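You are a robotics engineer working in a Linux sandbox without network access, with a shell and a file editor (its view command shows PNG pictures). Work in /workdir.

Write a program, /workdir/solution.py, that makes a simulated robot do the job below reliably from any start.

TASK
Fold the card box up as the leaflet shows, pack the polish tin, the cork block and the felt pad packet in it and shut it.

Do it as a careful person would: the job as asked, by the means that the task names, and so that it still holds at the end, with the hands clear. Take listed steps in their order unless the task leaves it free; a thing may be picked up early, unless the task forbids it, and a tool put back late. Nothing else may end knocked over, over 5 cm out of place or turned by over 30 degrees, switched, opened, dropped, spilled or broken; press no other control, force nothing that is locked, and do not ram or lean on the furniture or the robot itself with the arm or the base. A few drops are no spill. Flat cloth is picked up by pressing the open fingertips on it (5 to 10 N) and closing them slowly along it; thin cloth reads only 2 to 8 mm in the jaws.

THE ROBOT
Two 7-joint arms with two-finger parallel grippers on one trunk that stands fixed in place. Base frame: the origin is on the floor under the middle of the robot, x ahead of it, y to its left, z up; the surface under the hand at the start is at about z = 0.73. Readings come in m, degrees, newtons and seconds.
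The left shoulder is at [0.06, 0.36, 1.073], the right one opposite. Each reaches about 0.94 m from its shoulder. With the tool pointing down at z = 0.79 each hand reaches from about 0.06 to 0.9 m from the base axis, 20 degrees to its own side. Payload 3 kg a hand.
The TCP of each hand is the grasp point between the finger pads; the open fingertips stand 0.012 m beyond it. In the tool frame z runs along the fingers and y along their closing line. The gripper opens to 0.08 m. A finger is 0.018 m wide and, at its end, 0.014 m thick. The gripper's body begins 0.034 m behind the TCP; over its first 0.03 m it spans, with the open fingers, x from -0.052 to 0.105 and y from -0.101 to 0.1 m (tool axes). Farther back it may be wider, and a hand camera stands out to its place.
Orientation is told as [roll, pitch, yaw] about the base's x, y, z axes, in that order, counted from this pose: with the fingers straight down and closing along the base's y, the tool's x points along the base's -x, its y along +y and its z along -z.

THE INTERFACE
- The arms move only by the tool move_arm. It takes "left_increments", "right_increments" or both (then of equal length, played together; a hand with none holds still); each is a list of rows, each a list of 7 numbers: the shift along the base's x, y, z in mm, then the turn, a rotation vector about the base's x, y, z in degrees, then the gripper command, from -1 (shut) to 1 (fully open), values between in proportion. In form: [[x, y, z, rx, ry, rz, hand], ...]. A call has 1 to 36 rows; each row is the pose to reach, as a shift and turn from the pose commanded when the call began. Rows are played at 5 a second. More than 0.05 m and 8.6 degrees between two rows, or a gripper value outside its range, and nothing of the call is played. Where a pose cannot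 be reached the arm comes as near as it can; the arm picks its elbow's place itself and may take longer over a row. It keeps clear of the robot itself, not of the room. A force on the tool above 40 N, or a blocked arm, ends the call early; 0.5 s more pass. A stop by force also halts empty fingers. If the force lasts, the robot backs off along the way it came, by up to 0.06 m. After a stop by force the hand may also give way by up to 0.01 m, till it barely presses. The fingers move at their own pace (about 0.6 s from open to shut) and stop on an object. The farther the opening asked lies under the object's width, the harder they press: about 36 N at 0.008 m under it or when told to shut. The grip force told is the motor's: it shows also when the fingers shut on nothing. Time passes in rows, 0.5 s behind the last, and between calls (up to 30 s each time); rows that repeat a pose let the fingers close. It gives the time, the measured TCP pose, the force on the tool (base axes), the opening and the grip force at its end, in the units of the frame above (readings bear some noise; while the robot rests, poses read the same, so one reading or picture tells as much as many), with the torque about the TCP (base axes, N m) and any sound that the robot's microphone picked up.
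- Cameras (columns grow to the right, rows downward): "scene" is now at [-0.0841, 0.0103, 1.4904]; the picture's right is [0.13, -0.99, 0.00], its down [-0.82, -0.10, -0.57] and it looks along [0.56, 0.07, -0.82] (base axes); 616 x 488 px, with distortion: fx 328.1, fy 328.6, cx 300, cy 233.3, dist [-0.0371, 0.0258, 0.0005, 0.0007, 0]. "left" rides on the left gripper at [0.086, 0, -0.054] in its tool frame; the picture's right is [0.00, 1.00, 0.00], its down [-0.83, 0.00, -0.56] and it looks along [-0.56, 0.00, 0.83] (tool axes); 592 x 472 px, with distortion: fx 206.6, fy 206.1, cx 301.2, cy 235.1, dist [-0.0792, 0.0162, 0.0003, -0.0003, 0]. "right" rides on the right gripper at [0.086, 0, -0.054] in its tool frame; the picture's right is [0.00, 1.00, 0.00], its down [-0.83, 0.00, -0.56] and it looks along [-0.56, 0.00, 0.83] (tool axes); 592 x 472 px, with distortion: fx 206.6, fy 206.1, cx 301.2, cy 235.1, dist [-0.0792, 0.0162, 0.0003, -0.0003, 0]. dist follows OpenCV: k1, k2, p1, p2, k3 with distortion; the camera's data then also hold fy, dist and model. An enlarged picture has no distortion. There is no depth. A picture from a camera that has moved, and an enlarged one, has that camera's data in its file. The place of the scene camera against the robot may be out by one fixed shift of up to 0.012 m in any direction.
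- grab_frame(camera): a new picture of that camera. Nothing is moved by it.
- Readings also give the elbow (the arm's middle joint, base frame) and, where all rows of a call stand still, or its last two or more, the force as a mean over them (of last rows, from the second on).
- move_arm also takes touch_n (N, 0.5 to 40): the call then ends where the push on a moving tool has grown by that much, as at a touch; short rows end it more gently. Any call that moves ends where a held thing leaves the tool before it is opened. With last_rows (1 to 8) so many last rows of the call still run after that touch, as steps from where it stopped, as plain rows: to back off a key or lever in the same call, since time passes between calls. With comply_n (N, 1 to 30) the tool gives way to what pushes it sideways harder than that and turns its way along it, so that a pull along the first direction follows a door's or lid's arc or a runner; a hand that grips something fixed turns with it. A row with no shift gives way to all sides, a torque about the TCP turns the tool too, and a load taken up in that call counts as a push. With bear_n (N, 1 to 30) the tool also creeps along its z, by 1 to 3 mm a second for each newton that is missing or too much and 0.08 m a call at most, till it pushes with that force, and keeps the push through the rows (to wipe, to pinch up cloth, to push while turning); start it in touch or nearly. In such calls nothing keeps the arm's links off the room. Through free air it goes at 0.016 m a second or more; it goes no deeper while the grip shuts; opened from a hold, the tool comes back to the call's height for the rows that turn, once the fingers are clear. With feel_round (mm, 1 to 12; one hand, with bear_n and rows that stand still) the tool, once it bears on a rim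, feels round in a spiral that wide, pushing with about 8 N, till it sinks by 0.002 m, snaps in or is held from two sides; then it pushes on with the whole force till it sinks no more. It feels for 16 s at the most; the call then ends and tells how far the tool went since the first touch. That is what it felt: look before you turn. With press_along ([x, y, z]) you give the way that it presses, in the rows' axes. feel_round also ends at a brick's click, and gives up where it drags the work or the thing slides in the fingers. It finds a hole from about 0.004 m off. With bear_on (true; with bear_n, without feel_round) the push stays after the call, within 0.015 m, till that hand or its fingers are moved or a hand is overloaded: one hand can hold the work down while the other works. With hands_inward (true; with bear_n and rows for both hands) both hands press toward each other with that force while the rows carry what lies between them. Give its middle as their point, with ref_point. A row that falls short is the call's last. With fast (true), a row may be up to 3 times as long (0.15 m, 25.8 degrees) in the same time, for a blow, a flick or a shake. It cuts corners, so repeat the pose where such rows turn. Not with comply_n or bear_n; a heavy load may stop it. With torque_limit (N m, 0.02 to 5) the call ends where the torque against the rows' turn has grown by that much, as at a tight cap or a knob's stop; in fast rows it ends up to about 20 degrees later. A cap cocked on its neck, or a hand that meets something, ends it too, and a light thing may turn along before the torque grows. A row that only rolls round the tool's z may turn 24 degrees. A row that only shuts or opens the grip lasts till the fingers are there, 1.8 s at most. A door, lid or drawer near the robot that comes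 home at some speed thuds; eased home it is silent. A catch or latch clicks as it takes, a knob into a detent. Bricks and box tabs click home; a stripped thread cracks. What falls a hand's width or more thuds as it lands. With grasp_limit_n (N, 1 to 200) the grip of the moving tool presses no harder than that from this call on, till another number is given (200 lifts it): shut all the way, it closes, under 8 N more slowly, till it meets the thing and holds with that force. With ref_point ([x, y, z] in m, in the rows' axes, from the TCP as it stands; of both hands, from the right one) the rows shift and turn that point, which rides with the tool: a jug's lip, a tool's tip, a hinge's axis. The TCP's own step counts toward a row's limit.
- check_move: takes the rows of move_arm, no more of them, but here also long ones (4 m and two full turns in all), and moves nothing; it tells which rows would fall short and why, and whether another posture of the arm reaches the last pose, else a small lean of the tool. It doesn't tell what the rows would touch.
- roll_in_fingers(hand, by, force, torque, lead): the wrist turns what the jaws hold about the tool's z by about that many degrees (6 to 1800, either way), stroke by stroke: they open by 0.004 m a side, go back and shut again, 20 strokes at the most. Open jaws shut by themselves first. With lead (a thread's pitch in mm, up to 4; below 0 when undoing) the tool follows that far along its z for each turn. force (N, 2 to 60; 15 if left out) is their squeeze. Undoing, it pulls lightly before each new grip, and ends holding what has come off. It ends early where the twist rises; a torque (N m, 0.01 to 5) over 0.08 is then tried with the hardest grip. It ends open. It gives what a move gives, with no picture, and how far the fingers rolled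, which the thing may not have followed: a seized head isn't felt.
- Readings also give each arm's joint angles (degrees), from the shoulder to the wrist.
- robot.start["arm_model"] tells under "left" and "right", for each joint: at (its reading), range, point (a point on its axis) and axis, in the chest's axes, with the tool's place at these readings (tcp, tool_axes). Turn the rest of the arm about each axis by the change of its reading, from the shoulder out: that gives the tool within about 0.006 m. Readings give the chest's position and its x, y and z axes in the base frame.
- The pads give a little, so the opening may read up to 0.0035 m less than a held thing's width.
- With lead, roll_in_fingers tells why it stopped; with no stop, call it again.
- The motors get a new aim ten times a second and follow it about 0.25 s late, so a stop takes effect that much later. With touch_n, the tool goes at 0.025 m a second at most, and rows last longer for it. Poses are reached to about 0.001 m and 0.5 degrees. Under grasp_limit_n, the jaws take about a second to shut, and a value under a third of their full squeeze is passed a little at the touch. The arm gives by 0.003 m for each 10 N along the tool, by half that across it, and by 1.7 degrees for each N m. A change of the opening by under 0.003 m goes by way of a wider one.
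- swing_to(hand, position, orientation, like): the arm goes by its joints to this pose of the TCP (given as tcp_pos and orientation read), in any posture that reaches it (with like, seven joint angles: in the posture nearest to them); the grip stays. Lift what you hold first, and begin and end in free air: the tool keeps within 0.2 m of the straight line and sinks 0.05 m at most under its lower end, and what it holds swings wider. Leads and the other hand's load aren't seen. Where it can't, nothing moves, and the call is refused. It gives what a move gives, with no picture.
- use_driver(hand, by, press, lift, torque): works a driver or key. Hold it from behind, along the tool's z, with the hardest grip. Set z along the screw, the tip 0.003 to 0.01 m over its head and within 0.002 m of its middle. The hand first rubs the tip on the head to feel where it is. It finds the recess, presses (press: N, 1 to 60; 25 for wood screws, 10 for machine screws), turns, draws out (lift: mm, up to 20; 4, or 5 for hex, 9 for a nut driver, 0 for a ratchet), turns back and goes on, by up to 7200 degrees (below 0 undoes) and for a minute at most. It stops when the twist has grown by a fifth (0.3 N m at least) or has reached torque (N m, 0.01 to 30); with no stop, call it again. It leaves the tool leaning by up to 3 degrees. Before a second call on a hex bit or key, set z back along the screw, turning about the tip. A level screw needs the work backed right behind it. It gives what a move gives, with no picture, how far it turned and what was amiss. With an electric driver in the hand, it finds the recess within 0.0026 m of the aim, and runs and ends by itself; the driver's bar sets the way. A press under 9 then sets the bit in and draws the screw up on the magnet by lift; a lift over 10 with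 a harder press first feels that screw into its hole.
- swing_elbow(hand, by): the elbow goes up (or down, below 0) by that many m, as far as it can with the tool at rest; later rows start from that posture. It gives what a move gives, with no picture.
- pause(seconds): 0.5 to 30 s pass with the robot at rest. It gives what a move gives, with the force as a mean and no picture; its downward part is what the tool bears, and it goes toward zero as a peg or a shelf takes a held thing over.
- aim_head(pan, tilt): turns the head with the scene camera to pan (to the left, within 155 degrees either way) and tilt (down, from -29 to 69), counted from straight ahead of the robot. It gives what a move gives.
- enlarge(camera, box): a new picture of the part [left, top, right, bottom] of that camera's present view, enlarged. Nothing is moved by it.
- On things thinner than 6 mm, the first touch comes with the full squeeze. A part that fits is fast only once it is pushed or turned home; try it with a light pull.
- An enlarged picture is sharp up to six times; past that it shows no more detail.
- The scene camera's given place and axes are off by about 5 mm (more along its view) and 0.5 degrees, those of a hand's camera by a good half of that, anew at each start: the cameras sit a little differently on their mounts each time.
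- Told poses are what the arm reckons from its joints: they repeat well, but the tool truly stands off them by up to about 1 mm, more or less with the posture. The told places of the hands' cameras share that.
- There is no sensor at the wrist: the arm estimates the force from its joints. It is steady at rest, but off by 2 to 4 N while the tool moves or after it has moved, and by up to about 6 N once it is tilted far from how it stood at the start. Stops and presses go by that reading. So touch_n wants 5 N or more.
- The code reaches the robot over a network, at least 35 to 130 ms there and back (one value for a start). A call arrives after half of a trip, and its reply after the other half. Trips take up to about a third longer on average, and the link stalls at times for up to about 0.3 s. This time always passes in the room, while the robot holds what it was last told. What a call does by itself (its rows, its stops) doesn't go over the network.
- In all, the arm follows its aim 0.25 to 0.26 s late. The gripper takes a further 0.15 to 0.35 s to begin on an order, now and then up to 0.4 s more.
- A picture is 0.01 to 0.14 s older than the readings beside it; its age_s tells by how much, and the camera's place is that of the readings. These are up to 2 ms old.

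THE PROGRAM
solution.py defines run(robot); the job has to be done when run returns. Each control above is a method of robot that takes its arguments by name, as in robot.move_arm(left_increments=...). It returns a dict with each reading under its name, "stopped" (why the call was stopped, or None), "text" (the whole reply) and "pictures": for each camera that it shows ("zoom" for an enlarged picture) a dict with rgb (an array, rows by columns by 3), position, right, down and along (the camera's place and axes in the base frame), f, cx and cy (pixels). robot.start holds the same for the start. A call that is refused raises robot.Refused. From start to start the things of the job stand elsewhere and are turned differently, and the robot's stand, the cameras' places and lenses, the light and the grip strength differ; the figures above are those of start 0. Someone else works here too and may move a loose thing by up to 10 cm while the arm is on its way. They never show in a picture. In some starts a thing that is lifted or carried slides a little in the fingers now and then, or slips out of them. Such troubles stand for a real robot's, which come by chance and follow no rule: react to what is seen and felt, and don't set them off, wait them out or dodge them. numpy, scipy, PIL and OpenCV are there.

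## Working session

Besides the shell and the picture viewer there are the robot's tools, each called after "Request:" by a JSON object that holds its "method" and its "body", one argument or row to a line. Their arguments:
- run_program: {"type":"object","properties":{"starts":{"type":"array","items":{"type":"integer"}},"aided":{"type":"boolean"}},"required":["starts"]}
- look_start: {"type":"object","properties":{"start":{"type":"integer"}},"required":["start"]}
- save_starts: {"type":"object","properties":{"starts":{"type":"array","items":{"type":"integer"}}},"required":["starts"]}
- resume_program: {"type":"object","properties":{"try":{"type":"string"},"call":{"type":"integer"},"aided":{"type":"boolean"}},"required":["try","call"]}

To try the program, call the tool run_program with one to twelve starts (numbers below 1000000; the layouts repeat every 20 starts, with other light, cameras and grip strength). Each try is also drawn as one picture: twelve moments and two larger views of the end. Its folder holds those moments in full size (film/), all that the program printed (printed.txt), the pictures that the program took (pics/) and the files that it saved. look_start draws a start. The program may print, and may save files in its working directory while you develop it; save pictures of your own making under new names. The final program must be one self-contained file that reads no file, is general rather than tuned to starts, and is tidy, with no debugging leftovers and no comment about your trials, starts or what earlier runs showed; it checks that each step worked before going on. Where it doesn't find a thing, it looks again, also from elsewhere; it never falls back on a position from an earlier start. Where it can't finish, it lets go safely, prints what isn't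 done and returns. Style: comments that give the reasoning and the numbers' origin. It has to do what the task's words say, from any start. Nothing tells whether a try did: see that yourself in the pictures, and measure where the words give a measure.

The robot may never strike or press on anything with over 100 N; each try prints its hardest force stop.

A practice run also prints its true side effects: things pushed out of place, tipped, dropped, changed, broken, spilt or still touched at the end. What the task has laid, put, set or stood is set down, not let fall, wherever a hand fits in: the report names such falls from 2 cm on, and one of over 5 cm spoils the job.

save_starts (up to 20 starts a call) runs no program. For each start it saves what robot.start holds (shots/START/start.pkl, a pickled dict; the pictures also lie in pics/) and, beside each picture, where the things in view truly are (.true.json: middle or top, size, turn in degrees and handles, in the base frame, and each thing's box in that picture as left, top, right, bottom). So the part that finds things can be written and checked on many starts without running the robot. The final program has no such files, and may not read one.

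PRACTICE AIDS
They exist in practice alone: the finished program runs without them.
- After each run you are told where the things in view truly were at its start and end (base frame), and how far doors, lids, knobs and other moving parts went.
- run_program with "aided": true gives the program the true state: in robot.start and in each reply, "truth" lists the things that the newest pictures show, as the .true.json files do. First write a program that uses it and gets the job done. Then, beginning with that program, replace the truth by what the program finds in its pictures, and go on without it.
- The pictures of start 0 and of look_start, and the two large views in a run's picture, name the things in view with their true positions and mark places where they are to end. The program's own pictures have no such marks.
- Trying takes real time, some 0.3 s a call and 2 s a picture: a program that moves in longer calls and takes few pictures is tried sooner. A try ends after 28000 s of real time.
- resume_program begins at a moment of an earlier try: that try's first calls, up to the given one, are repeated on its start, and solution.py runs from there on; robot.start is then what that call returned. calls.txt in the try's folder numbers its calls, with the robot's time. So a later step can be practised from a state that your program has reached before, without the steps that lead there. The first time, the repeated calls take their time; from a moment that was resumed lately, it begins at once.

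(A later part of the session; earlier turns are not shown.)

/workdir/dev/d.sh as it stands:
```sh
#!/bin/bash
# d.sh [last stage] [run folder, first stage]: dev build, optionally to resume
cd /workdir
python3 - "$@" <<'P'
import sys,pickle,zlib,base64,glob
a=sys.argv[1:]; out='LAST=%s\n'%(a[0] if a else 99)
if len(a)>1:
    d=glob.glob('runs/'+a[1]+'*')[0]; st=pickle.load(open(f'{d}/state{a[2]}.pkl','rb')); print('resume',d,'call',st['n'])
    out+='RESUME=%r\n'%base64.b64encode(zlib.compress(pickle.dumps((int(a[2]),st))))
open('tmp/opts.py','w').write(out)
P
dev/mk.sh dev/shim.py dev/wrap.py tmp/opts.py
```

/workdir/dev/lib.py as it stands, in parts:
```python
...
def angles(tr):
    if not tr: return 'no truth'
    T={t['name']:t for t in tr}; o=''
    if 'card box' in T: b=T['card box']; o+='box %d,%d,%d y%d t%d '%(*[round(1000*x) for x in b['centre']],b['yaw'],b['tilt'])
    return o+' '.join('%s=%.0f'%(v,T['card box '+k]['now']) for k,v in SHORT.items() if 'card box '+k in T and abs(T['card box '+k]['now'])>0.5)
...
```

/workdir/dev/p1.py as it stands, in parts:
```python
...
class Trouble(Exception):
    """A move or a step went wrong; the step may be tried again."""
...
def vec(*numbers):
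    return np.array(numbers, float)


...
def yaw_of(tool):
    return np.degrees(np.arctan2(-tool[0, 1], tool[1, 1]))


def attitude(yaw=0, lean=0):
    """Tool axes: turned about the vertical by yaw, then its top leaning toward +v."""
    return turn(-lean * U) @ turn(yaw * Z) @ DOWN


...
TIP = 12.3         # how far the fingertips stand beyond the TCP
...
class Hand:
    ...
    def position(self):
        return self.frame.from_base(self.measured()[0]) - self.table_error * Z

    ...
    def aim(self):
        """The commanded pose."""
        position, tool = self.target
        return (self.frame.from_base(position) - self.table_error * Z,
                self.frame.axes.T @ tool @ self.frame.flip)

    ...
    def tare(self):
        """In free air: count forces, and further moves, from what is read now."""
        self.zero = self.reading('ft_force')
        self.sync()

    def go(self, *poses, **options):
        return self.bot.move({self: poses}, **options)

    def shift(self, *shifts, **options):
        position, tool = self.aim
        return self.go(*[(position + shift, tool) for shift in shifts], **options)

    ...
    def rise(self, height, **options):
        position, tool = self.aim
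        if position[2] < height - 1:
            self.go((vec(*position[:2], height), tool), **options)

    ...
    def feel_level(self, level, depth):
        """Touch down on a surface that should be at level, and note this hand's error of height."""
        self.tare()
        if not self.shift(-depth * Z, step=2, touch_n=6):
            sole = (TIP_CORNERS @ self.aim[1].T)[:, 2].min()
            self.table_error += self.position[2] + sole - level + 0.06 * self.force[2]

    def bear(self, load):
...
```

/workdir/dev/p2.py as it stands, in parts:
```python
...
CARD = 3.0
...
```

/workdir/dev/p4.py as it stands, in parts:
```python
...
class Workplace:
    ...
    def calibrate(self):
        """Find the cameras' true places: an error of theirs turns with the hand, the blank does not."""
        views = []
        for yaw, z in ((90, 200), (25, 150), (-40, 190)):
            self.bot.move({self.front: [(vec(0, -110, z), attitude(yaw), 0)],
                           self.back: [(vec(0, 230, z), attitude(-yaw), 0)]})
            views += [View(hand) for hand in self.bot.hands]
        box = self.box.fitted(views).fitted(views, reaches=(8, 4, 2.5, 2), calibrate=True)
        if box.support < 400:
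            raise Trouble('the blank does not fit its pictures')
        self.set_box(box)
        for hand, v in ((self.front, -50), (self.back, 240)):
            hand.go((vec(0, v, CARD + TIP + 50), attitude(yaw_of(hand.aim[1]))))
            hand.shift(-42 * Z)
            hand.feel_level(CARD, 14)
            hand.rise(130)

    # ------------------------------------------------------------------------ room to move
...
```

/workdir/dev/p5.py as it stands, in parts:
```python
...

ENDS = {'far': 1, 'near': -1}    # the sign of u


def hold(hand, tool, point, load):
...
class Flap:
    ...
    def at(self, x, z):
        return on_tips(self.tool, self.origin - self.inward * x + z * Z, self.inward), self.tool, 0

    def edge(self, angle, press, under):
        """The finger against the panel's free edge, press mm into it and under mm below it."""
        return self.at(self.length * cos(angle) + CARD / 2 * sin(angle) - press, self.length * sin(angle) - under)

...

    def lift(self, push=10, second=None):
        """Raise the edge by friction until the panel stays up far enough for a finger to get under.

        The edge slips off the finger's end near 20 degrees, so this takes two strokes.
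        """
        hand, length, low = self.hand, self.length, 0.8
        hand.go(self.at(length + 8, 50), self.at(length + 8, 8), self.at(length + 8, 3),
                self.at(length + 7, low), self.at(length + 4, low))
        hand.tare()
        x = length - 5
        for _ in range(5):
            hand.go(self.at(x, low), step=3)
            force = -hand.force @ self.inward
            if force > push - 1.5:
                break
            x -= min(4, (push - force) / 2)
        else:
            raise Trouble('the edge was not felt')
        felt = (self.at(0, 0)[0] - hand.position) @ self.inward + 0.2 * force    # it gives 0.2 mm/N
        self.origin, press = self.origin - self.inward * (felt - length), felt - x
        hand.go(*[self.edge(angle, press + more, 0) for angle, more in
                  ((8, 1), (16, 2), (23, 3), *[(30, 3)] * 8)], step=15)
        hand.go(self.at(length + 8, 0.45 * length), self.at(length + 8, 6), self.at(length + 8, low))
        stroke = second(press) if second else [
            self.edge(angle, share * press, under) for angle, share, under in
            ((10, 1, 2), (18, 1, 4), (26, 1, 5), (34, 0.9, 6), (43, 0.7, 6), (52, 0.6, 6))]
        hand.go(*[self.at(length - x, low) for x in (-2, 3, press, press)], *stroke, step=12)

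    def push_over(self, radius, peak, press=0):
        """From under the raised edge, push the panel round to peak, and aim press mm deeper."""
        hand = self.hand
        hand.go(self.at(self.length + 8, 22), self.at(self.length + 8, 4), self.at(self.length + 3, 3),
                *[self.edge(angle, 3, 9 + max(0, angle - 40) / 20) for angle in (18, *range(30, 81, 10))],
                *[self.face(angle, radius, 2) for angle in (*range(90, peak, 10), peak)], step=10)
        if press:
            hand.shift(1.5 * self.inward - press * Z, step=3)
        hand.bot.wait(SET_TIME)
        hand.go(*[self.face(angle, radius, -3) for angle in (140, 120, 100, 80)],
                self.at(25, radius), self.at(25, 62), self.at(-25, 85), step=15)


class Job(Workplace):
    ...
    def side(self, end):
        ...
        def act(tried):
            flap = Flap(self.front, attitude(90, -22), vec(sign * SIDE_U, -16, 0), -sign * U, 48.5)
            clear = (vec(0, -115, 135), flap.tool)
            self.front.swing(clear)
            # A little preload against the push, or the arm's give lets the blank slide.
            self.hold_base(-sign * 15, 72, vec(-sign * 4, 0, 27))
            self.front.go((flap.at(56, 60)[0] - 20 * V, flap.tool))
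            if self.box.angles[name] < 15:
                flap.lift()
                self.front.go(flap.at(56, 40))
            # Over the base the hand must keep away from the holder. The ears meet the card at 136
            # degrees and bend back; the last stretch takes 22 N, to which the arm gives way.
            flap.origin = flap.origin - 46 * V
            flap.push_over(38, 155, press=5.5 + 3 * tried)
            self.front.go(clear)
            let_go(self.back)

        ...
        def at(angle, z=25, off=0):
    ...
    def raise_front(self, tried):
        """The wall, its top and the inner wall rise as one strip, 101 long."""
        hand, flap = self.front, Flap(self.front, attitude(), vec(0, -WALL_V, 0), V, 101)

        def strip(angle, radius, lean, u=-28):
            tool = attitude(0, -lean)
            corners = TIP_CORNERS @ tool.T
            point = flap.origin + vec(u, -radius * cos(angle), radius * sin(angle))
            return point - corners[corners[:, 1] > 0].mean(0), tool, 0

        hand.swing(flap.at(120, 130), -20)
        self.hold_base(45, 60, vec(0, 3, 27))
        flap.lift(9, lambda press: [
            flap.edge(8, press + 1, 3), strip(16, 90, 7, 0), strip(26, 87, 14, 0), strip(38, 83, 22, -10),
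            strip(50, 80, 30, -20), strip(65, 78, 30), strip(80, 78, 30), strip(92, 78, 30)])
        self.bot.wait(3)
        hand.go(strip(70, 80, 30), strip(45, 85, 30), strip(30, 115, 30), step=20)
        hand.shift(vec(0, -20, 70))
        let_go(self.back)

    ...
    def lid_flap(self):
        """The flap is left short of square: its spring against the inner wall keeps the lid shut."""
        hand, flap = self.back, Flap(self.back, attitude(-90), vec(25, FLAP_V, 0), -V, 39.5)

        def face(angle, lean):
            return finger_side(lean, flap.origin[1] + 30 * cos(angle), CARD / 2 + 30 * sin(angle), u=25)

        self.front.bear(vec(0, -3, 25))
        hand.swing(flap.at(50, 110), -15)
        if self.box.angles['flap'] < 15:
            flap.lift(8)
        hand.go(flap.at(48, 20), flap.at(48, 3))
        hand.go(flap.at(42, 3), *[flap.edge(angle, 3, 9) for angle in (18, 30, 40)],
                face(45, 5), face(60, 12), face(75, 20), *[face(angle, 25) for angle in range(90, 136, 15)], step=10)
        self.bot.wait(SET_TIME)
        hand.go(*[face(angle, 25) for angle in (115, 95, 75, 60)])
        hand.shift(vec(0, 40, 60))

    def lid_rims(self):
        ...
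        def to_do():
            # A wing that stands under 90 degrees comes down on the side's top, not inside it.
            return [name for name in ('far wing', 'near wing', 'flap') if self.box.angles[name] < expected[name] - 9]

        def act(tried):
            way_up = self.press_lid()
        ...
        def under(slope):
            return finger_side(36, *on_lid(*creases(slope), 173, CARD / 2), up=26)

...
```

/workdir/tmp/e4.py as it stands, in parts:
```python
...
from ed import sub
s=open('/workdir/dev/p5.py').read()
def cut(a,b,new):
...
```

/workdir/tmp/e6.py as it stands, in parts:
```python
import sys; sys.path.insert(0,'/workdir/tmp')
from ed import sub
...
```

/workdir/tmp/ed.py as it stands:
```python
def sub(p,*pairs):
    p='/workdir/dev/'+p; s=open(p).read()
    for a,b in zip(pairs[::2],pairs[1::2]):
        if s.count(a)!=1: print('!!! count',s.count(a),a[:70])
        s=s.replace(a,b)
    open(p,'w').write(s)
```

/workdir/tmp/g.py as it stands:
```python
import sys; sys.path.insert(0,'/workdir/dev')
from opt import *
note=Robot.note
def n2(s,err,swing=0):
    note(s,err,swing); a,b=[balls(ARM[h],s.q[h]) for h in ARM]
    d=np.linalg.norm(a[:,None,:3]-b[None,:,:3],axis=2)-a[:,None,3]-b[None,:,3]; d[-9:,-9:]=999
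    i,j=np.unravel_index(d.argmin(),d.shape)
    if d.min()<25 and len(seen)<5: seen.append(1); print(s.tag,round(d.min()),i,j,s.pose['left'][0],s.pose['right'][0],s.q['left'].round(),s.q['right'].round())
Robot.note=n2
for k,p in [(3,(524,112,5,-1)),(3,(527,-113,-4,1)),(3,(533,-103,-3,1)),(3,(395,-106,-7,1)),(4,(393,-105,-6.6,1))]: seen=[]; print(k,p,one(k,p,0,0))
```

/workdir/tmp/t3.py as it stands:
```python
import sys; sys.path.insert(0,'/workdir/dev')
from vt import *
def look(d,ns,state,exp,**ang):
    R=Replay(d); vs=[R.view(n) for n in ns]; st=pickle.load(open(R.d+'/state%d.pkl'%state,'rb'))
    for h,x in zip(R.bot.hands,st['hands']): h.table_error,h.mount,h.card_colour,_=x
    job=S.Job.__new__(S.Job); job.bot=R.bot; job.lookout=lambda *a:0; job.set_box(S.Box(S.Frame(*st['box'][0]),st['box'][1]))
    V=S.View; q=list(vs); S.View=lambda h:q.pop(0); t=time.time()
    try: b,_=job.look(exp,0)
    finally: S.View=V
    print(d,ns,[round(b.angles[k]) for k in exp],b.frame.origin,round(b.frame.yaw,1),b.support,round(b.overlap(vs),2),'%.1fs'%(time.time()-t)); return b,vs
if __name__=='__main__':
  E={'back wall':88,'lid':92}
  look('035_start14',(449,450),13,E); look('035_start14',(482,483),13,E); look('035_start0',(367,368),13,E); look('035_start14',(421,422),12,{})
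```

```bash
cd /workdir && ls runs | tail -8; cat dev/shim.py dev/wrap.py | head -120; for r in 035_start0 035_start1 035_start14; do echo $r; grep -n ' lift\|feel_level' runs/$r/log.txt | cut -c1-170 | head -70; done
```

```text
034_start0
034_start1
034_start14
034_start2
035_start0
035_start1
035_start14
035_start2


# ---- dev shim (not in the final program)
import pickle
np.set_printoptions(precision=1,suppress=True,linewidth=200)
SHORT={'right side':'Rs','left side':'Ls','right front ear':'Rfe','left front ear':'Lfe','right back ear':'Rbe','left back ear':'Lbe','front wall':'fw','wall top':'wt','inner wall':'iw','back wall':'bw','lid':'lid','right lid wing':'Rw','left lid wing':'Lw','lid flap':'fl'}
class Spy:
    def __init__(s,r): s._r=r; s.start=r.start; s.Refused=r.Refused; s.n=0; s.last=r.start; s.seen={}; s.log=open('log.txt','w'); s.k=0
    def __getattr__(s,name):
        def f(**k):
            out=getattr(s._r,name)(**k); s.n+=1
            if name=='grab_frame':
                p=dict(out['pictures'][k['camera']]); p['rgb']=cv2.imencode('.png',p['rgb'])[1]
                pickle.dump(dict(cam=k['camera'],pic=p,truth=out.get('truth'),reply={a:b for a,b in s.last.items() if a!='pictures'},model=s.start.get('arm_model')),open('v%03d.pkl'%s.n,'wb'))
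            else: s.last=out
            import inspect
            who='/'.join(x.function for x in inspect.stack(0)[1:8] if x.function not in('call','play','move','go','shift','run','main','<listcomp>','<module>','__init__','<lambda>') and x.filename==__file__)
            new={}
            for t in out.get('truth') or []:
                n=t['name']
                if n=='card box': new['box']='%d,%d,y%d,t%d'%(round(1000*t['centre'][0]),round(1000*t['centre'][1]),t['yaw'],t['tilt'])
                elif n[9:] in SHORT: new[SHORT[n[9:]]]='%d'%round(t['now'])
                elif n in('polish tin','cork block','felt pad packet'): new[n[:4]]='%d,%d,%d,y%d,t%d'%(*[round(1000*x) for x in t['centre']],t['yaw'],t['tilt'])
            ch=' '.join('%s=%s'%(a,b) for a,b in new.items() if s.seen.get(a,'0')!=b); s.seen.update(new)
            o='%d %s %s'%(s.n,'' if name=='move_arm' else name[:4],'/'.join([w for w in who.split('/') if w not in('act','step','swing','move_thing','make_room','wait','check')][:2]))
            if name!='grab_frame':
                for h in('left','right'):
                    if h+'_increments' in k or k.get('hand')==h or name=='pause': o+=' %s(%.0f,%.0f,%.1f)'%(h[0].upper(),*(np.array(out[h+'_tcp_pos'])*1000-[0,0,730]))
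                o+=' F %d,%d,%d|%d,%d,%d'%(*np.round(out['left_ft_force']),*np.round(out['right_ft_force']))
                o+=' '+' '.join(l for l in out['text'].split('\n') if 'heard' in l or 'out of reach' in l)[:160]+(' STOP '+out['stopped'][:150] if out['stopped'] else '')
                o=o.replace('stopped in row','row').replace('the force on the tool','F').split('; the commanded')[0]
                open('joints.txt','a').write('%d %s %s\n'%(s.n,out['left_joint angles'],out['right_joint angles']))
            s.log.write(o+' '+ch+'\n'); s.log.flush(); return out
        return f


import base64,zlib,time as _time
RESUME=None
def _state(job,robot):
    return dict(box=job.box,things=[t.frame and (t.frame.x,t.frame.y,t.frame.yaw) for t in job.things],leaflet=None if job.leaflet is None else np.float32(job.leaflet),wall=job.wall,bare=job.bare,
        hands=[(h.table_error,h.mount,h.card_colour,h.opening) for h in job.bot.hands],model=robot.start['arm_model'],n=robot.n)
def run(robot):
    robot=Spy(robot); first=0
    if RESUME:
        first,st=pickle.loads(zlib.decompress(base64.b64decode(RESUME))); robot.start=dict(robot.start); robot.start['arm_model']=st['model']; robot.n=st['n']
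    job=Job(robot)
    if RESUME:
        job.leaflet,job.wall,job.bare=np.float64(st['leaflet']),st['wall'],st['bare']; job.set_box(Box(Frame(*st['box'][0]),st['box'][1]))
        for t,f in zip(job.things,st['things']): t.frame=Frame(*f)
        for h,x in zip(job.bot.hands,st['hands']): h.table_error,h.mount,h.card_colour,h.opening=x
    look=job.look
    def look2(expected,back):
        b,vs=look(expected,back)
        robot.log.write('   LOOK %.1f,%.1f,y%.1f n%d o%.2f %s\n'%(b.frame.x,b.frame.y,b.frame.yaw,b.support,b.overlap(vs),', '.join('%s %.0f'%(k,b.angles[k]) for k in expected)))
        return b,vs
    job.look=look2
    stages=job.stages()
    for number,(name,stage) in list(enumerate(stages))[first:LAST]:
        st=_state(job,robot); b=job.box; st['box']=b and ((b.frame.x,b.frame.y,b.frame.yaw,b.frame.mirror),dict(b.angles))
        pickle.dump(st,open('state%d.pkl'%number,'wb'))
        robot.log.write('== %d %s t=%.0f %s\n'%(number,name,robot.last['clock'],[(h.mount,float(round(h.table_error,1))) for h in job.bot.hands] if number==2 else ''))
        try: stage()
        except (GiveUp,Trouble) as reason:
            print('Stopped:',name,reason); job.retreat(); return
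    print('done')
LAST=99
035_start0
30:28  feel_level/drag R(469,-84,16.8) F 1,0,0|-1,-1,1  STOP row 8 (right hand): F changed by as much as was asked 
31:29  feel_level/drag L(468,194,16.2) F 2,2,2|-1,0,-1  STOP row 8 (left hand): F changed by as much as was asked 
46:44  feel_level/drag R(416,-151,16.7) F 1,1,-1|-2,0,1  STOP row 8 (right hand): F changed by as much as was asked 
47:45  feel_level/drag L(416,125,16.4) F 1,0,1|-3,0,1  STOP row 7 (left hand): F changed by as much as was asked 
71:69  feel_level/calibrate R(405,-157,15.4) F 1,1,1|0,1,0  STOP row 7 (right hand): F changed by as much as was asked 
75:73  feel_level/calibrate L(407,132,15.2) F 0,1,2|-1,1,-2  STOP row 6 (left hand): F changed by as much as was asked 
84:81  lift R(558,-121,15.8) F -4,2,29|-1,0,-1  
85:82  lift R(551,-122,16.5) F -5,2,29|6,1,-1  Rs=1
86:83  lift R(551,-122,17.0) F -5,2,29|8,2,-1  Rs=2
87:84  lift R(543,-123,40.2) F -4,-1,28|7,-3,-2  Rs=32
88:85  lift R(560,-122,15.5) F -4,0,28|-1,0,0  Rs=12
89:86  lift R(533,-121,46.1) F -5,0,27|4,1,-5  Rs=53
111:106  lift R(250,-116,15.6) F 2,-2,25|-2,-1,-1  
112:107  lift R(257,-115,15.6) F 5,-4,25|-12,-1,0  box=404,-106,y-1,t0
113:108  lift R(265,-116,38.6) F 5,-2,25|-10,-2,-2  box=406,-106,y0,t0 Ls=29
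114:109  lift R(247,-115,15.6) F 5,-2,26|-2,0,1  Ls=10
115:110  lift R(273,-115,45.9) F 5,-1,26|-6,-1,-4  Ls=48
156:147  lift/raise_front R(401,-314,13.4) F 1,4,29|0,-1,0  
157:148  lift/raise_front R(402,-308,13.3) F 1,4,29|-2,-16,2  
158:149  lift/raise_front R(401,-289,63.4) F 0,4,29|-1,-5,0  box=400,-103,y0,t0 iw=15 wt=22 fw=13
159:150  lift/raise_front R(402,-318,13.1) F -1,5,29|0,0,0  iw=-1 wt=6 fw=0
160:151  lift/raise_front R(373,-211,82.8) F -1,5,29|-2,-3,2  iw=10 wt=36 fw=73 Lfe=87 Rfe=88
251:235  lift/wing L(540,174,16.4) F 2,1,3|-6,-2,28  
252:236  lift/wing L(533,174,16.7) F 10,1,1|-6,0,28  Rw=2
253:237  lift/wing L(533,174,17.2) F 12,0,0|-7,-1,28  box=399,-89,y0,t25
254:238  lift/wing L(526,175,36.0) F 13,0,-2|-7,0,28  Rw=32
255:239  lift/wing L(543,174,15.2) F 0,0,2|-7,0,28  Rw=12
256:240  lift/wing L(519,173,39.6) F 5,-1,-1|-7,-1,28  Rw=52
265:249  lift/wing L(260,175,16.4) F 1,1,0|1,1,25  
266:250  lift/wing L(265,176,15.5) F -11,0,2|2,1,24  
267:251  lift/wing L(272,177,34.4) F -9,2,0|4,2,24  box=398,-89,y-1,t25 Lw=29
268:252  lift/wing L(254,176,15.8) F 2,1,1|3,2,24  Lw=10
269:253  lift/wing L(279,175,39.1) F -2,-2,-2|4,1,24  Lw=48
276:260  lift/lid_flap L(426,264,13.1) F 1,2,0|-1,-3,27  
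277:261  lift/lid_flap L(425,262,13.5) F 4,23,0|-3,-8,29  box=398,-90,y-1,t25
278:262  lift/lid_flap L(425,255,35.1) F 3,24,12|-3,-9,29  box=397,-90,y-1,t25 fl=35
279:263  lift/lid_flap L(424,275,13.2) F 1,3,1|-3,-8,29  fl=13
280:264  lift/lid_flap L(424,247,36.5) F 2,6,1|-3,-9,29  fl=54
035_start1
30:28  feel_level/drag L(625,250,16.7) F -1,0,1|2,1,0  STOP row 7 (left hand): F changed by as much as was asked 
31:29  feel_level/drag R(588,-25,16.8) F -1,0,0|1,0,1  STOP row 8 (right hand): F changed by as much as was asked 
46:44  feel_level/drag L(552,157,16.8) F -1,1,-1|2,0,0  STOP row 8 (left hand): F changed by as much as was asked 
47:45  feel_level/drag R(536,-119,16.9) F -1,1,0|0,1,0  STOP row 8 (right hand): F changed by as much as was asked 
62:60  feel_level/drag L(542,153,16.8) F -2,-1,0|3,1,0  STOP row 8 (left hand): F changed by as much as was asked 
63:61  feel_level/drag R(531,-124,16.6) F -2,-2,0|1,1,0  STOP row 7 (right hand): F changed by as much as was asked 
87:85  feel_level/calibrate L(536,161,15.7) F -1,1,0|1,2,-2  STOP row 6 (left hand): F changed by as much as was asked 
91:89  feel_level/calibrate R(526,-129,15.7) F -1,-1,0|3,0,0  STOP row 7 (right hand): F changed by as much as was asked 
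100:97  lift L(688,118,17.0) F 0,0,-1|-3,1,24  
101:98  lift L(682,119,17.5) F 8,-1,-2|-3,1,24  Ls=1
102:99  lift L(681,119,17.8) F 9,-1,-2|-3,1,24  box=534,112,y178,t0 Ls=2
103:100  lift L(669,119,39.3) F 0,0,-2|-3,2,23  box=533,112,y179,t0 Ls=1
104:101  lift L(691,118,16.2) F 0,0,-1|-4,2,23  
105:102  lift L(665,121,49.2) F 8,2,-1|-2,3,22  box=533,113,y179,t0 Ls=45
127:122  lift L(380,124,16.2) F -1,1,0|6,1,26  
128:123  lift L(386,123,15.6) F -6,1,0|6,1,26  
129:124  lift L(386,123,14.8) F -12,3,0|7,0,25  Rs=-1
130:125  lift L(399,123,39.3) F -2,0,0|7,1,24  box=534,110,y179,t0 Rs=3
131:126  lift L(376,124,15.8) F -1,-1,-1|7,0,26  
132:127  lift L(401,123,46.9) F -10,0,0|7,1,24  box=534,111,y179,t0 Rs=44
172:163  lift/raise_front L(533,318,14.0) F -2,-1,-2|-1,-3,25  box=529,109,y179,t0
173:164  lift/raise_front L(534,313,13.7) F -1,11,-2|0,-3,25  
174:165  lift/raise_front L(533,295,63.1) F -1,6,3|1,-4,25  box=529,108,y179,t0 iw=14 wt=19 fw=14
175:166  lift/raise_front L(534,323,13.3) F -1,0,0|0,-2,25  iw=-1 wt=3 fw=0
176:167  lift/raise_front L(504,217,83.6) F 1,2,1|0,-2,25  iw=12 wt=48 fw=65 Rfe=86 Lfe=85
267:251  lift/wing R(661,-171,16.4) F -4,-1,23|3,0,-1  
268:252  lift/wing R(655,-171,17.8) F -4,-1,24|11,1,-1  Lw=1
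269:253  lift/wing R(655,-171,18.1) F -4,-1,24|14,1,-1  Lw=2
270:254  lift/wing R(643,-171,35.7) F -4,-2,23|3,0,-1  box=526,95,y179,t24 Lw=0
271:255  lift/wing R(665,-171,16.5) F -4,-3,23|2,-1,-1  
272:256  lift/wing R(639,-171,40.6) F -4,-3,22|4,1,-3  box=526,95,y178,t24
281:265  lift/wing R(382,-168,15.7) F 1,1,25|1,2,-2  
282:266  lift/wing R(386,-168,15.7) F 2,0,24|-10,-2,-2  box=526,95,y179,t24
283:267  lift/wing R(398,-167,35.9) F 3,0,24|3,2,-3  Rw=-1
284:268  lift/wing R(376,-167,16.2) F 3,0,24|3,-1,-1  
285:269  lift/wing R(402,-167,41.3) F 3,0,25|2,0,-2  Rw=-2
292:276  lift/lid_flap R(545,-259,12.7) F -2,4,26|2,1,-1  Rbe=85
293:277  lift/lid_flap R(545,-259,13.3) F -2,4,26|2,-18,0  fl=2
294:278  lift/lid_flap R(546,-248,35.9) F -2,7,27|0,-15,7  box=525,96,y179,t24 fl=42
295:279  lift/lid_flap R(545,-271,13.8) F -2,7,27|3,1,-1  fl=18
296:280  lift/lid_flap R(545,-241,37.6) F -2,6,27|1,-2,-3  box=525,96,y179,t23 fl=56
319:302  lift/wing R(660,-174,16.5) F -5,-2,24|3,2,0  
320:303  lift/wing R(654,-174,18.4) F -6,-2,25|13,1,-4  Lw=3
321:304  lift/wing R(643,-174,35.9) F -6,-2,24|2,2,-2  Lw=0
322:305  lift/wing R(664,-175,16.8) F -6,-2,25|2,0,-2  
323:306  lift/wing R(642,-174,43.4) F -6,-2,25|12,1,-1  box=526,95,y179,t22 Lw=44
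332:315  lift/wing R(381,-169,15.5) F 0,-1,25|2,0,-1  
333:316  lift/wing R(386,-168,16.2) F 1,-1,25|-8,0,-2  Rw=-2
334:317  lift/wing R(397,-169,35.6) F 0,-1,25|4,1,-3  Rw=0
335:318  lift/wing R(376,-168,16.6) F 0,-1,25|2,1,0  
336:319  lift/wing R(397,-169,40.6) F 1,-2,24|-10,-2,-1  Rw=40
035_start14
44:42  feel_level/drag R(598,-136,16.7) F -1,0,0|-4,0,0  STOP row 8 (right hand): F changed by as much as was asked 
45:43  feel_level/drag L(510,128,16.7) F -1,0,0|-2,1,0  STOP row 8 (left hand): F changed by as much as was asked box=586,-97,y18,t0
69:67  feel_level/drag R(593,-137,16.5) F 1,1,1|-1,0,-1  STOP row 9 (right hand): F changed by as much as was asked box=583,-97,y17,t0
70:68  feel_level/drag L(512,127,16.7) F -1,0,1|-2,2,-1  STOP row 8 (left hand): F changed by as much as was asked 
85:83  feel_level/drag R(558,-153,16.7) F 0,0,-1|-2,2,0  STOP row 8 (right hand): F changed by as much as was asked 
86:84  feel_level/drag L(530,123,16.3) F -1,-1,1|-2,2,1  STOP row 8 (left hand): F changed by as much as was asked 
101:99  feel_level/drag R(547,-153,16.6) F 0,0,0|-2,0,2  STOP row 9 (right hand): F changed by as much as was asked 
102:100  feel_level/drag L(529,123,16.4) F 0,0,0|-2,0,0  STOP row 8 (left hand): F changed by as much as was asked box=547,-113,y3,t0
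117:115  feel_level/drag R(541,-153,16.7) F 0,0,0|-1,0,1  STOP row 8 (right hand): F changed by as much as was asked 
118:116  feel_level/drag L(531,122,16.5) F -1,1,0|-1,1,0  STOP row 8 (left hand): F changed by as much as was asked 
142:140  feel_level/calibrate R(539,-164,15.4) F 0,0,0|-1,0,0  STOP row 6 (right hand): F changed by as much as was asked 
146:144  feel_level/calibrate L(533,126,15.2) F 1,1,0|-2,1,0  STOP row 6 (left hand): F changed by as much as was asked 
155:152  lift R(690,-122,16.7) F -2,2,26|-2,1,1  
156:153  lift R(684,-124,17.0) F -4,2,26|4,2,-4  box=537,-114,y1,t0 Rs=2
157:154  lift R(683,-124,17.7) F -3,1,26|9,0,-3  Rs=3
158:155  lift R(675,-125,40.9) F -5,1,25|6,-1,-3  box=536,-115,y0,t0 Rs=33
159:156  lift R(693,-122,15.4) F -5,0,25|-3,1,0  Rs=12
160:157  lift R(665,-123,45.2) F -5,1,26|1,3,-6  Rs=53
182:177  lift R(382,-125,15.2) F 2,4,26|-3,1,1  
183:178  lift R(388,-124,15.6) F 3,3,25|-10,1,0  
184:179  lift R(389,-124,15.3) F 4,2,25|-12,-1,2  box=535,-114,y0,t0
185:180  lift R(396,-125,38.5) F 5,2,24|-13,-2,-2  box=536,-114,y0,t0 Ls=29
186:181  lift R(379,-124,16.4) F 4,1,24|-2,1,0  Ls=10
187:182  lift R(406,-124,46.1) F 5,2,25|-7,1,-4  Ls=50
227:218  lift/raise_front R(534,-321,13.6) F -2,1,25|-2,0,-1  
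228:219  lift/raise_front R(534,-317,13.8) F -2,1,24|-4,-12,1  
229:220  lift/raise_front R(534,-298,62.8) F -2,2,25|-2,-5,0  box=532,-111,y1,t0 iw=15 wt=20 fw=13
230:221  lift/raise_front R(535,-327,13.1) F -2,2,24|-3,2,2  iw=-1 wt=4 fw=0
231:222  lift/raise_front R(505,-220,83.8) F -2,2,26|-1,0,2  box=532,-111,y0,t0 iw=11 wt=45 fw=67 Lfe=87 Rfe=86
323:307  lift/wing L(663,168,15.3) F 0,0,0|-5,3,22  
324:308  lift/wing L(658,169,17.2) F 10,-2,-2|-6,2,23  Rw=2
325:309  lift/wing L(651,170,35.7) F 8,1,-1|-7,3,22  box=526,-97,y1,t24 lid=2 Rw=31
326:310  lift/wing L(668,168,15.6) F 0,1,0|-7,3,22  Rw=11
327:311  lift/wing L(644,168,39.5) F 4,0,-5|-8,4,21  Rw=51
336:320  lift/wing L(383,166,15.4) F -1,0,-2|0,-1,26  
337:321  lift/wing L(388,167,14.6) F -12,0,1|1,-1,26  Lw=-2
338:322  lift/wing L(396,168,33.1) F -13,2,-2|1,0,24  box=526,-97,y0,t24 Lw=26
339:323  lift/wing L(378,166,16.1) F -1,2,0|1,0,26  Lw=9
340:324  lift/wing L(403,167,39.1) F -6,1,-5|1,0,26  Lw=49
347:331  lift/lid_flap L(547,257,13.1) F 1,1,0|-3,-2,23  
348:332  lift/lid_flap L(548,256,12.4) F 1,19,0|-4,-3,23  box=525,-98,y0,t24 fl=0
349:333  lift/lid_flap L(549,248,33.8) F -2,18,6|-4,-6,22  box=525,-99,y0,t24 fl=35
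350:334  lift/lid_flap L(548,268,13.2) F 0,0,0|-3,-6,22  fl=14
351:335  lift/lid_flap L(548,240,36.4) F 1,3,-2|-3,-6,23  fl=53
```

```bash
cd /workdir && cat > tmp/e7.py <<'E'
import sys; sys.path.insert(0,'/workdir/tmp')
from ed import sub
s=open('/workdir/dev/p5.py').read()
a=s.index("    def lift(self, push=10"); b=s.index("    def push_over(")
s=s[:a]+'''    def press_edge(self, push):
        """Move in along the table until the edge pushes back. Returns how far the aim is into it."""
        hand, length = self.hand, self.length
        hand.go(self.at(length + 7, SKIM), self.at(length + 4, SKIM))
        hand.tare()
        x = length - 4
        for _ in range(6):
            hand.go(self.at(x, SKIM), step=3)
            force = -hand.force @ self.inward
            if force > push - 1.5:
                felt = (self.at(0, 0)[0] - hand.position) @ self.inward + 0.2 * force    # it gives 0.2 mm/N
                self.origin = self.origin - self.inward * (felt - length)
                return felt - x
            x -= min(4, (push - force) / 2)
        raise Trouble('the edge was not felt')

    def lift(self, pushes=(11, 15, 19), second=None):
        """Raise the edge by friction until the panel stays up far enough for a finger to get under.

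        The finger's end holds it up to about 30 degrees, so this takes two strokes.
        """
        hand, length = self.hand, self.length
        hand.go(self.at(length + 8, 50), self.at(length + 8, 7))
        hand.feel_level(0, 10)
        for push in pushes:
            press = self.press_edge(push)
            hand.go(*[self.edge(angle, press + more, 0) for angle, more in
                      ((8, 1), (16, 2), (23, 3), *[(30, 3)] * 8)], step=15)
            slipped = -hand.force @ self.inward < 3.5
            hand.go(self.at(length + 8, 0.45 * length), self.at(length + 8, 6), self.at(length + 8, SKIM))
            if not slipped:
                break
        stroke = second(press) if second else [
            self.edge(angle, share * press, under) for angle, share, under in
            ((10, 1, 2), (18, 1, 4), (26, 1, 5), (34, 0.9, 6), (43, 0.7, 6), (52, 0.6, 6))]
        hand.go(*[self.at(length - x, SKIM) for x in (-2, 3, press, press)], *stroke, step=12)

'''+s[b:]
open('/workdir/dev/p5.py','w').write(s)
sub('p5.py',"ENDS = {'far': 1, 'near': -1}    # the sign of u\n","ENDS = {'far': 1, 'near': -1}    # the sign of u\nSKIM = 0.3                       # a fingertip this high over the table meets all of the card's edge\n",
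"flap.lift(9, lambda","flap.lift([9 + 4 * tried], lambda",
"flap.lift(8)","flap.lift()",
"""            # A wing that stands under 90 degrees comes down on the side's top, not inside it.
            return [name for name in ('far wing', 'near wing', 'flap') if self.box.angles[name] < expected[name] - 9]
""","""            # A wing that stands under 90 degrees comes down on the side's top, not inside it.
            return [name for name, least in (('far wing', 89), ('near wing', 89), ('flap', 50))
                    if self.box.angles[name] < least]
""")
sub('p1.py',"""            self.table_error += self.position[2] + sole - level + 0.06 * self.force[2]
""","""            error = self.table_error + self.position[2] + sole - level + 0.06 * self.force[2]
            if abs(error) < 2:    # told poses are true to about 1; else it met something else
                self.table_error = error
""")
sub('p4.py',"""        for hand, v in ((self.front, -50), (self.back, 240)):
            hand.go((vec(0, v, CARD + TIP + 50), attitude(yaw_of(hand.aim[1]))))
            hand.shift(-42 * Z)
            hand.feel_level(CARD, 14)
            hand.rise(130)
""","")
E
python3 tmp/e7.py; sed -i "s/look('035_start14',(449,450),13,E)/look('035_start14',(450,451),13,E); look('035_start14',(464,465),13,E)/" tmp/t3.py; dev/mk.sh; ls runs/035_start14/v4[2-8]*; python3 tmp/t3.py; (time python3 dev/dry2.py "[1,0,6]") 2>&1 | tail -30
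```

```text
runs/035_start14/v421.pkl
runs/035_start14/v422.pkl
runs/035_start14/v450.pkl
runs/035_start14/v451.pkl
runs/035_start14/v456.pkl
runs/035_start14/v457.pkl
runs/035_start14/v460.pkl
runs/035_start14/v461.pkl
runs/035_start14/v464.pkl
runs/035_start14/v465.pkl
runs/035_start14/v482.pkl
runs/035_start14/v483.pkl
035_start14 (450, 451) [53, 58] [ 525.1 -100.6  730. ] 0.4 335 0.95 0.7s
035_start14 (464, 465) [53, 59] [ 525.1 -100.7  730. ] 0.3 339 0.98 0.7s
035_start14 (482, 483) [53, 57] [ 528.8 -106.1  730. ] -0.9 280 0.97 0.7s
035_start0 (367, 368) [16, 10] [397.8 -98.1 730. ] -0.5 333 0.99 0.7s
035_start14 (421, 422) [] [ 524.9 -104.5  730. ] 0.1 395 0.97 0.2s
0 goal [ 405. -110.] wall 645.0 cork 361,-336>380,-410
Folding the far side: the edge was not felt
Folding the near side: the edge was not felt
Raising the front wall: the edge was not felt
Folding the wings and the flap: the edge was not felt
  t 468 calls 260 ymax 578
    1:park/take* gap 382 ymax 495 slack 1 err -0 leaf 319 box 99
    1:park/take gap 419 ymax 495 slack 1 err 0 leaf 399 box 99
    2:side/retreat gap -2 ymax 480 slack 33 err 0 leaf 167 box 99
    3:side/retreat gap -13 ymax 480 slack 1 err 0 leaf 230 box 99
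    3:side/retreat/part gap 55 ymax 495 slack 0 err 0 leaf 311 box 99
    3:side/retreat/part* gap 71 ymax 495 slack 1 err -0 leaf 318 box 99
    4:ears gap 44 ymax 480 slack 3 err 0 leaf 208 box 99
    8:wing* gap 90 ymax 517 slack 13 err -0 leaf 249 box 2
6 goal [405. 110.] wall 650.0 felt 417,343>500,410 poli 398,-282>540,-370
Folding the far side: the edge was not felt
Folding the near side: the edge was not felt
Raising the front wall: the edge was not felt
Folding the wings and the flap: the edge was not felt
  t 493 calls 272 ymax 564
    2:side/retreat/part* gap 11 ymax 499 slack 15 err -0 leaf 257 box 99
    3:side/retreat gap 47 ymax 471 slack 1 err 0 leaf 283 box 99
    3:side/retreat/part gap 69 ymax 495 slack 0 err 0 leaf 356 box 99
    3:side/retreat/part* gap 24 ymax 498 slack 3 err -0 leaf 356 box 99
    4:ears gap 44 ymax 480 slack 3 err 0 leaf 139 box 99
    8:wing* gap 90 ymax 471 slack 13 err -0 leaf 313 box 1

real	0m23.957s
user	0m22.515s
sys	0m0.186s
```

```bash
cd /workdir && grep -n "lift" dev/dry2.py; sed -i "s/'lift'/'press_edge'/" dev/dry2.py; grep -n "press_edge" dev/dry2.py; cat dev/dry2.py | head -90
```

```text
44:        f=[x.function for x in inspect.stack(0) if x.filename.endswith('prog.py') and x.function not in('call','play','move','go','shift','run','<lambda>','act','step','rise','swing','hold','lift','push_over','let_go','check','move_thing','<listcomp>','<genexpr>','feel_level','grip','is_locked','front_wall','back_wall','ear','make_room','lid_rims')]
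65:    if fr.function=='lift': return -10*L['self'].inward
44:        f=[x.function for x in inspect.stack(0) if x.filename.endswith('prog.py') and x.function not in('call','play','move','go','shift','run','<lambda>','act','step','rise','swing','hold','press_edge','push_over','let_go','check','move_thing','<listcomp>','<genexpr>','feel_level','grip','is_locked','front_wall','back_wall','ear','make_room','lid_rims')]
65:    if fr.function=='press_edge': return -10*L['self'].inward
# kinematic dry run of the whole program: min-norm IK, fake forces, fake vision
import sys,inspect; sys.path.insert(0,'/workdir/dev')
from vt import *
from scipy.spatial.transform import Rotation as Rot
SYM="opt" in sys.argv[0] or "g.py" in sys.argv[0]; ST=pickle.load(open('/workdir/shots/18/start.pkl','rb'))
ARM={h:S.Arm(h,ST) for h in('left','right')}
def ikstep(a,q,p,R,n=4):
    q=q.copy()
    for i in range(n):
        t,Q,P,A=a.forward(q); e=np.r_[(p-t)/1000,np.radians(S.rotation_between(Q,R))]
        J=np.vstack([np.cross(A,t-P).T/1000,A.T]); dq=J.T@np.linalg.solve(J@J.T+1e-5*np.eye(6),e)
        q=np.clip(q+np.degrees(dq)*min(1,.3/max(1e-9,abs(dq).max())),a.range[:,0],a.range[:,1])
        if abs(dq).max()<1e-3: break
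    return q,np.linalg.norm(a.forward(q)[0]-p)
def balls(a,q):
    t,R,_,_=a.forward(q); z=R[:,2]
    return np.vstack([a.balls(q),np.c_[np.linspace(t-z*72-R[:,1]*72,t-z*72+R[:,1]*72,6),[37]*6],[[*(t+R@[88,0,-66]),24],[*(t+R@[55,0,-88]),18],[*(t+R@[-38,0,-65]),20]]])
class Robot:
    class Refused(Exception): pass
    def __init__(s):
        s.q={h:ARM[h].rest.copy() for h in ARM}; s.t=0; s.log=[]; s.pose={h:ARM[h].forward(s.q[h])[:2] for h in ARM}; s.w={h:80 for h in ARM}; s.held=0; s.n=0; s.start=dict(ST); s.start.update(s.reply()); s.job=None
    def reply(s):
        r={'clock':s.t,'stopped':None,'text':''}; s.n+=1
        for h in ARM:
            p,R=s.pose[h]; r[h+'_tcp_pos']=list(p/1000); r[h+'_orientation']=list(Rot.from_matrix(R@S.DOWN).as_euler('xyz',degrees=True)); r[h+'_joint angles']=list(s.q[h]); r[h+'_ft_force']=[0,0,0]; r[h+'_grip_width']=max(s.w[h],s.held)/1000
        return r
    def note(s,err,swing=0):
        B={h:balls(ARM[h],s.q[h]) for h in ARM}; a,b=B['left'],B['right']
        d=np.linalg.norm(a[:,None,:3]-b[None,:,:3],axis=2)-a[:,None,3]-b[None,:,3]; d[-9:,-9:]=999
        both=np.vstack([a,b]); lf=99; bx=99
        if s.job and s.job.leaflet is not None:
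            if not hasattr(s,'tree'): s.tree=S.cKDTree(s.job.leaflet)
            lf=min((s.tree.query(x[:-9,:3])[0]-x[:-9,3]).min() for x in(a,b))
            for h in ARM:
                t,R=ARM[h].forward(s.q[h])[:2]; P=S.hand_points(t,R,s.w[h])[::4]; lf=min(lf,s.tree.query(P,distance_upper_bound=60)[0].min())
                if swing==h:
                    if s.bt[0] is not s.job.box: s.bt=(s.job.box,S.cKDTree(s.job.box.points()))
                    bx=min(bx,s.bt[1].query(P,distance_upper_bound=99)[0].min())
        if swing:
            P=[S.hand_points(*ARM[h].forward(s.q[h])[:2],s.w[h])[::2] for h in ARM]; d[-1,-1]=S.cKDTree(P[0]).query(P[1],distance_upper_bound=99)[0].min()
        s.log.append((s.tag,d.min(),-(abs(both[:,1])+both[:,3]).max() if SYM else -(a[:,1]+a[:,3]).max(),min(ARM[h].slack(s.q[h]) for h in ARM),-err,lf,bx))
    bt=(None,)
    def settag(s):
        f=[x.function for x in inspect.stack(0) if x.filename.endswith('prog.py') and x.function not in('call','play','move','go','shift','run','<lambda>','act','step','rise','swing','hold','press_edge','push_over','let_go','check','move_thing','<listcomp>','<genexpr>','feel_level','grip','is_locked','front_wall','back_wall','ear','make_room','lid_rims')]
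        s.tag=s.stage+':'+'/'.join(f[::-1][:3])
    def move_arm(s,**k):
        s.settag(); W={h:k[h+'_increments'] for h in ARM if h+'_increments' in k}; P0=dict(s.pose); n=len(next(iter(W.values())))
        for i in range(n):
            e=0
            for h in W:
                r=W[h][i]; s.pose[h]=(P0[h][0]+r[:3],S.turn(r[3:6])@P0[h][1]); s.q[h],e1=ikstep(ARM[h],s.q[h],*s.pose[h]); e=max(e,e1); s.w[h]=(r[6]+1)*40
            if i%3==0 or i==n-1: s.note(e)
        s.t+=n/5+.6; return s.reply()
    def swing_to(s,hand,position,orientation,like):
        s.settag(); s.tag+='*'; q0=s.q[hand]; q1=np.array(like); s.pose[hand]=(np.array(position)*1000,Rot.from_euler('xyz',orientation,degrees=True).as_matrix()@S.DOWN)
        for t in np.linspace(0,1,7)[1:]: s.q[hand]=q0+(q1-q0)*t; s.note(0,hand)
        s.t+=2; return s.reply()
    def pause(s,seconds): s.t+=seconds; return s.reply()|{'text':'heard: click'}
    def table(s):
        out={}
        for t,*x in s.log: out.setdefault(t,[]).append(x)
        return {t:np.min(x,0) for t,x in out.items()}
def force(h):
    fr=inspect.stack(0)[1]; L=fr.frame.f_locals
    if fr.function=='press_edge': return -10*L['self'].inward
    return np.array(L['load']) if np.ndim(L.get('load')) else S.vec(0,0,25 if fr.function=='push_over' else 0)
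def dry(i,verbose=False,first=0,place=None):
    R=Replay('032_start%d'%i); vs=R.views(); r=Robot(); job=S.Job(r); r.job=job
    box=S.find_box(vs); S.learn_colours(vs,box); job.leaflet=S.find_leaflet(vs); job.wall=S.find_wall(vs)
    [t.find(vs,[job.leaflet]) for t in job.things]
    share,seen=S.table_map(vs,lambda v:v.table()|v.card()); job.bare=(cv2.erode(np.uint8((share>.7)&seen),np.ones((15,15)))>0)&(S.MAP[...,0]>=min([t.frame.x for t in job.things]+[box.frame.x-60]))
    job.set_box(box); keep=(S.View,S.Thing.find,S.find_box,S.Box.fitted,S.Hand.force)
    def find(t,*a,**k): fr=inspect.stack(0)[1]; r.held=t.size[1 if fr.frame.f_locals['yaw']%180==0 else 0] if fr.function=='take' else 0; return True
    def fitted(b,*a,**k): b.support=999; return b
    def look(expected,back=240): job.lookout(job.back,back); job.lookout(job.front,-130); job.set_box(job.box.changed(expected)); return job.box.angles
    S.View=lambda h:None; S.Thing.find=find; S.find_box=lambda v:job.box; S.Box.fitted=fitted; job.inspect=look; S.Hand.force=property(force)
    r.stage='s'; next(job.overviews()); before=[t.frame for t in job.things]
    try:
        for k,(name,stage) in enumerate(job.stages()):
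            r.stage='%d'%k
            if k==0: continue
            if k==1 and place: job.set_box(S.Box(S.Frame(*place))); job.leaflet=job.leaflet+[2000,0,0]; del r.tree; continue
            if place and 'packing' in name: continue
            stage()
            if k==1: print(i,'goal',job.box.frame.origin[:2],'wall',job.wall,*['%s %d,%d>%d,%d'%(t.name[:4],b.x,b.y,t.frame.x,t.frame.y) for t,b in zip(job.things,before) if b is not t.frame])
    except (S.GiveUp,S.Trouble) as e: print('  FAILED',name,e)
    S.View,S.Thing.find,S.find_box,S.Box.fitted,S.Hand.force=keep
    print('  t %.0f calls %d ymax %.0f'%(r.t,r.n,-min(l[2] for l in r.log)))
    for t,x in r.table().items():
        if verbose or x[0]<16 or -x[1]>(570 if place else job.wall-15) or x[2]<4 or x[3]<-2 or x[4]<8 or x[5]<15: print('   ',t,'gap %.0f ymax %.0f slack %.0f err %.0f leaf %.0f box %.0f'%(x[0],-x[1],x[2],-x[3],x[4],x[5]))
```

```bash
cd /workdir && sed -i "s/'hold','press_edge','push_over'/'hold','lift','press_edge','push_over'/; s/if fr.function=='press_edge':/if fr.function in('lift','press_edge'):/" dev/dry2.py; python3 dev/dry2.py "[1,0,6]" 2>&1 | tail -30; dev/d.sh
```

```text
1 goal [530. 110.] wall 705.0 cork 661,-219>660,-370
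  t 554 calls 273 ymax 601
    8:wing* gap 79 ymax 478 slack 26 err -0 leaf 288 box 1
    8:lid_flap* gap 93 ymax 478 slack 27 err -0 leaf 301 box 8
0 goal [ 405. -110.] wall 645.0 cork 361,-336>380,-410
  t 550 calls 273 ymax 578
    1:park/take* gap 382 ymax 495 slack 1 err -0 leaf 319 box 99
    1:park/take gap 419 ymax 495 slack 1 err 0 leaf 399 box 99
    4:ears gap 44 ymax 480 slack 3 err 0 leaf 208 box 99
    8:wing* gap 65 ymax 517 slack 6 err -0 leaf 249 box 1
    8:wing gap 14 ymax 470 slack 5 err 0 leaf 176 box 99
    8:lid_flap* gap 67 ymax 472 slack 7 err -0 leaf 249 box 8
    8:lid_flap gap 3 ymax 548 slack 15 err 0 leaf 249 box 99
6 goal [405. 110.] wall 650.0 felt 417,343>500,410 poli 398,-282>540,-370
  t 574 calls 285 ymax 527
    4:ears gap 44 ymax 480 slack 3 err 0 leaf 139 box 99
    8:wing* gap 64 ymax 471 slack 6 err -0 leaf 313 box 1
    8:wing gap 14 ymax 471 slack 5 err 0 leaf 244 box 99
    8:lid_flap* gap 67 ymax 471 slack 7 err -0 leaf 313 box 8
    8:lid_flap gap 3 ymax 471 slack 15 err 0 leaf 313 box 99
```

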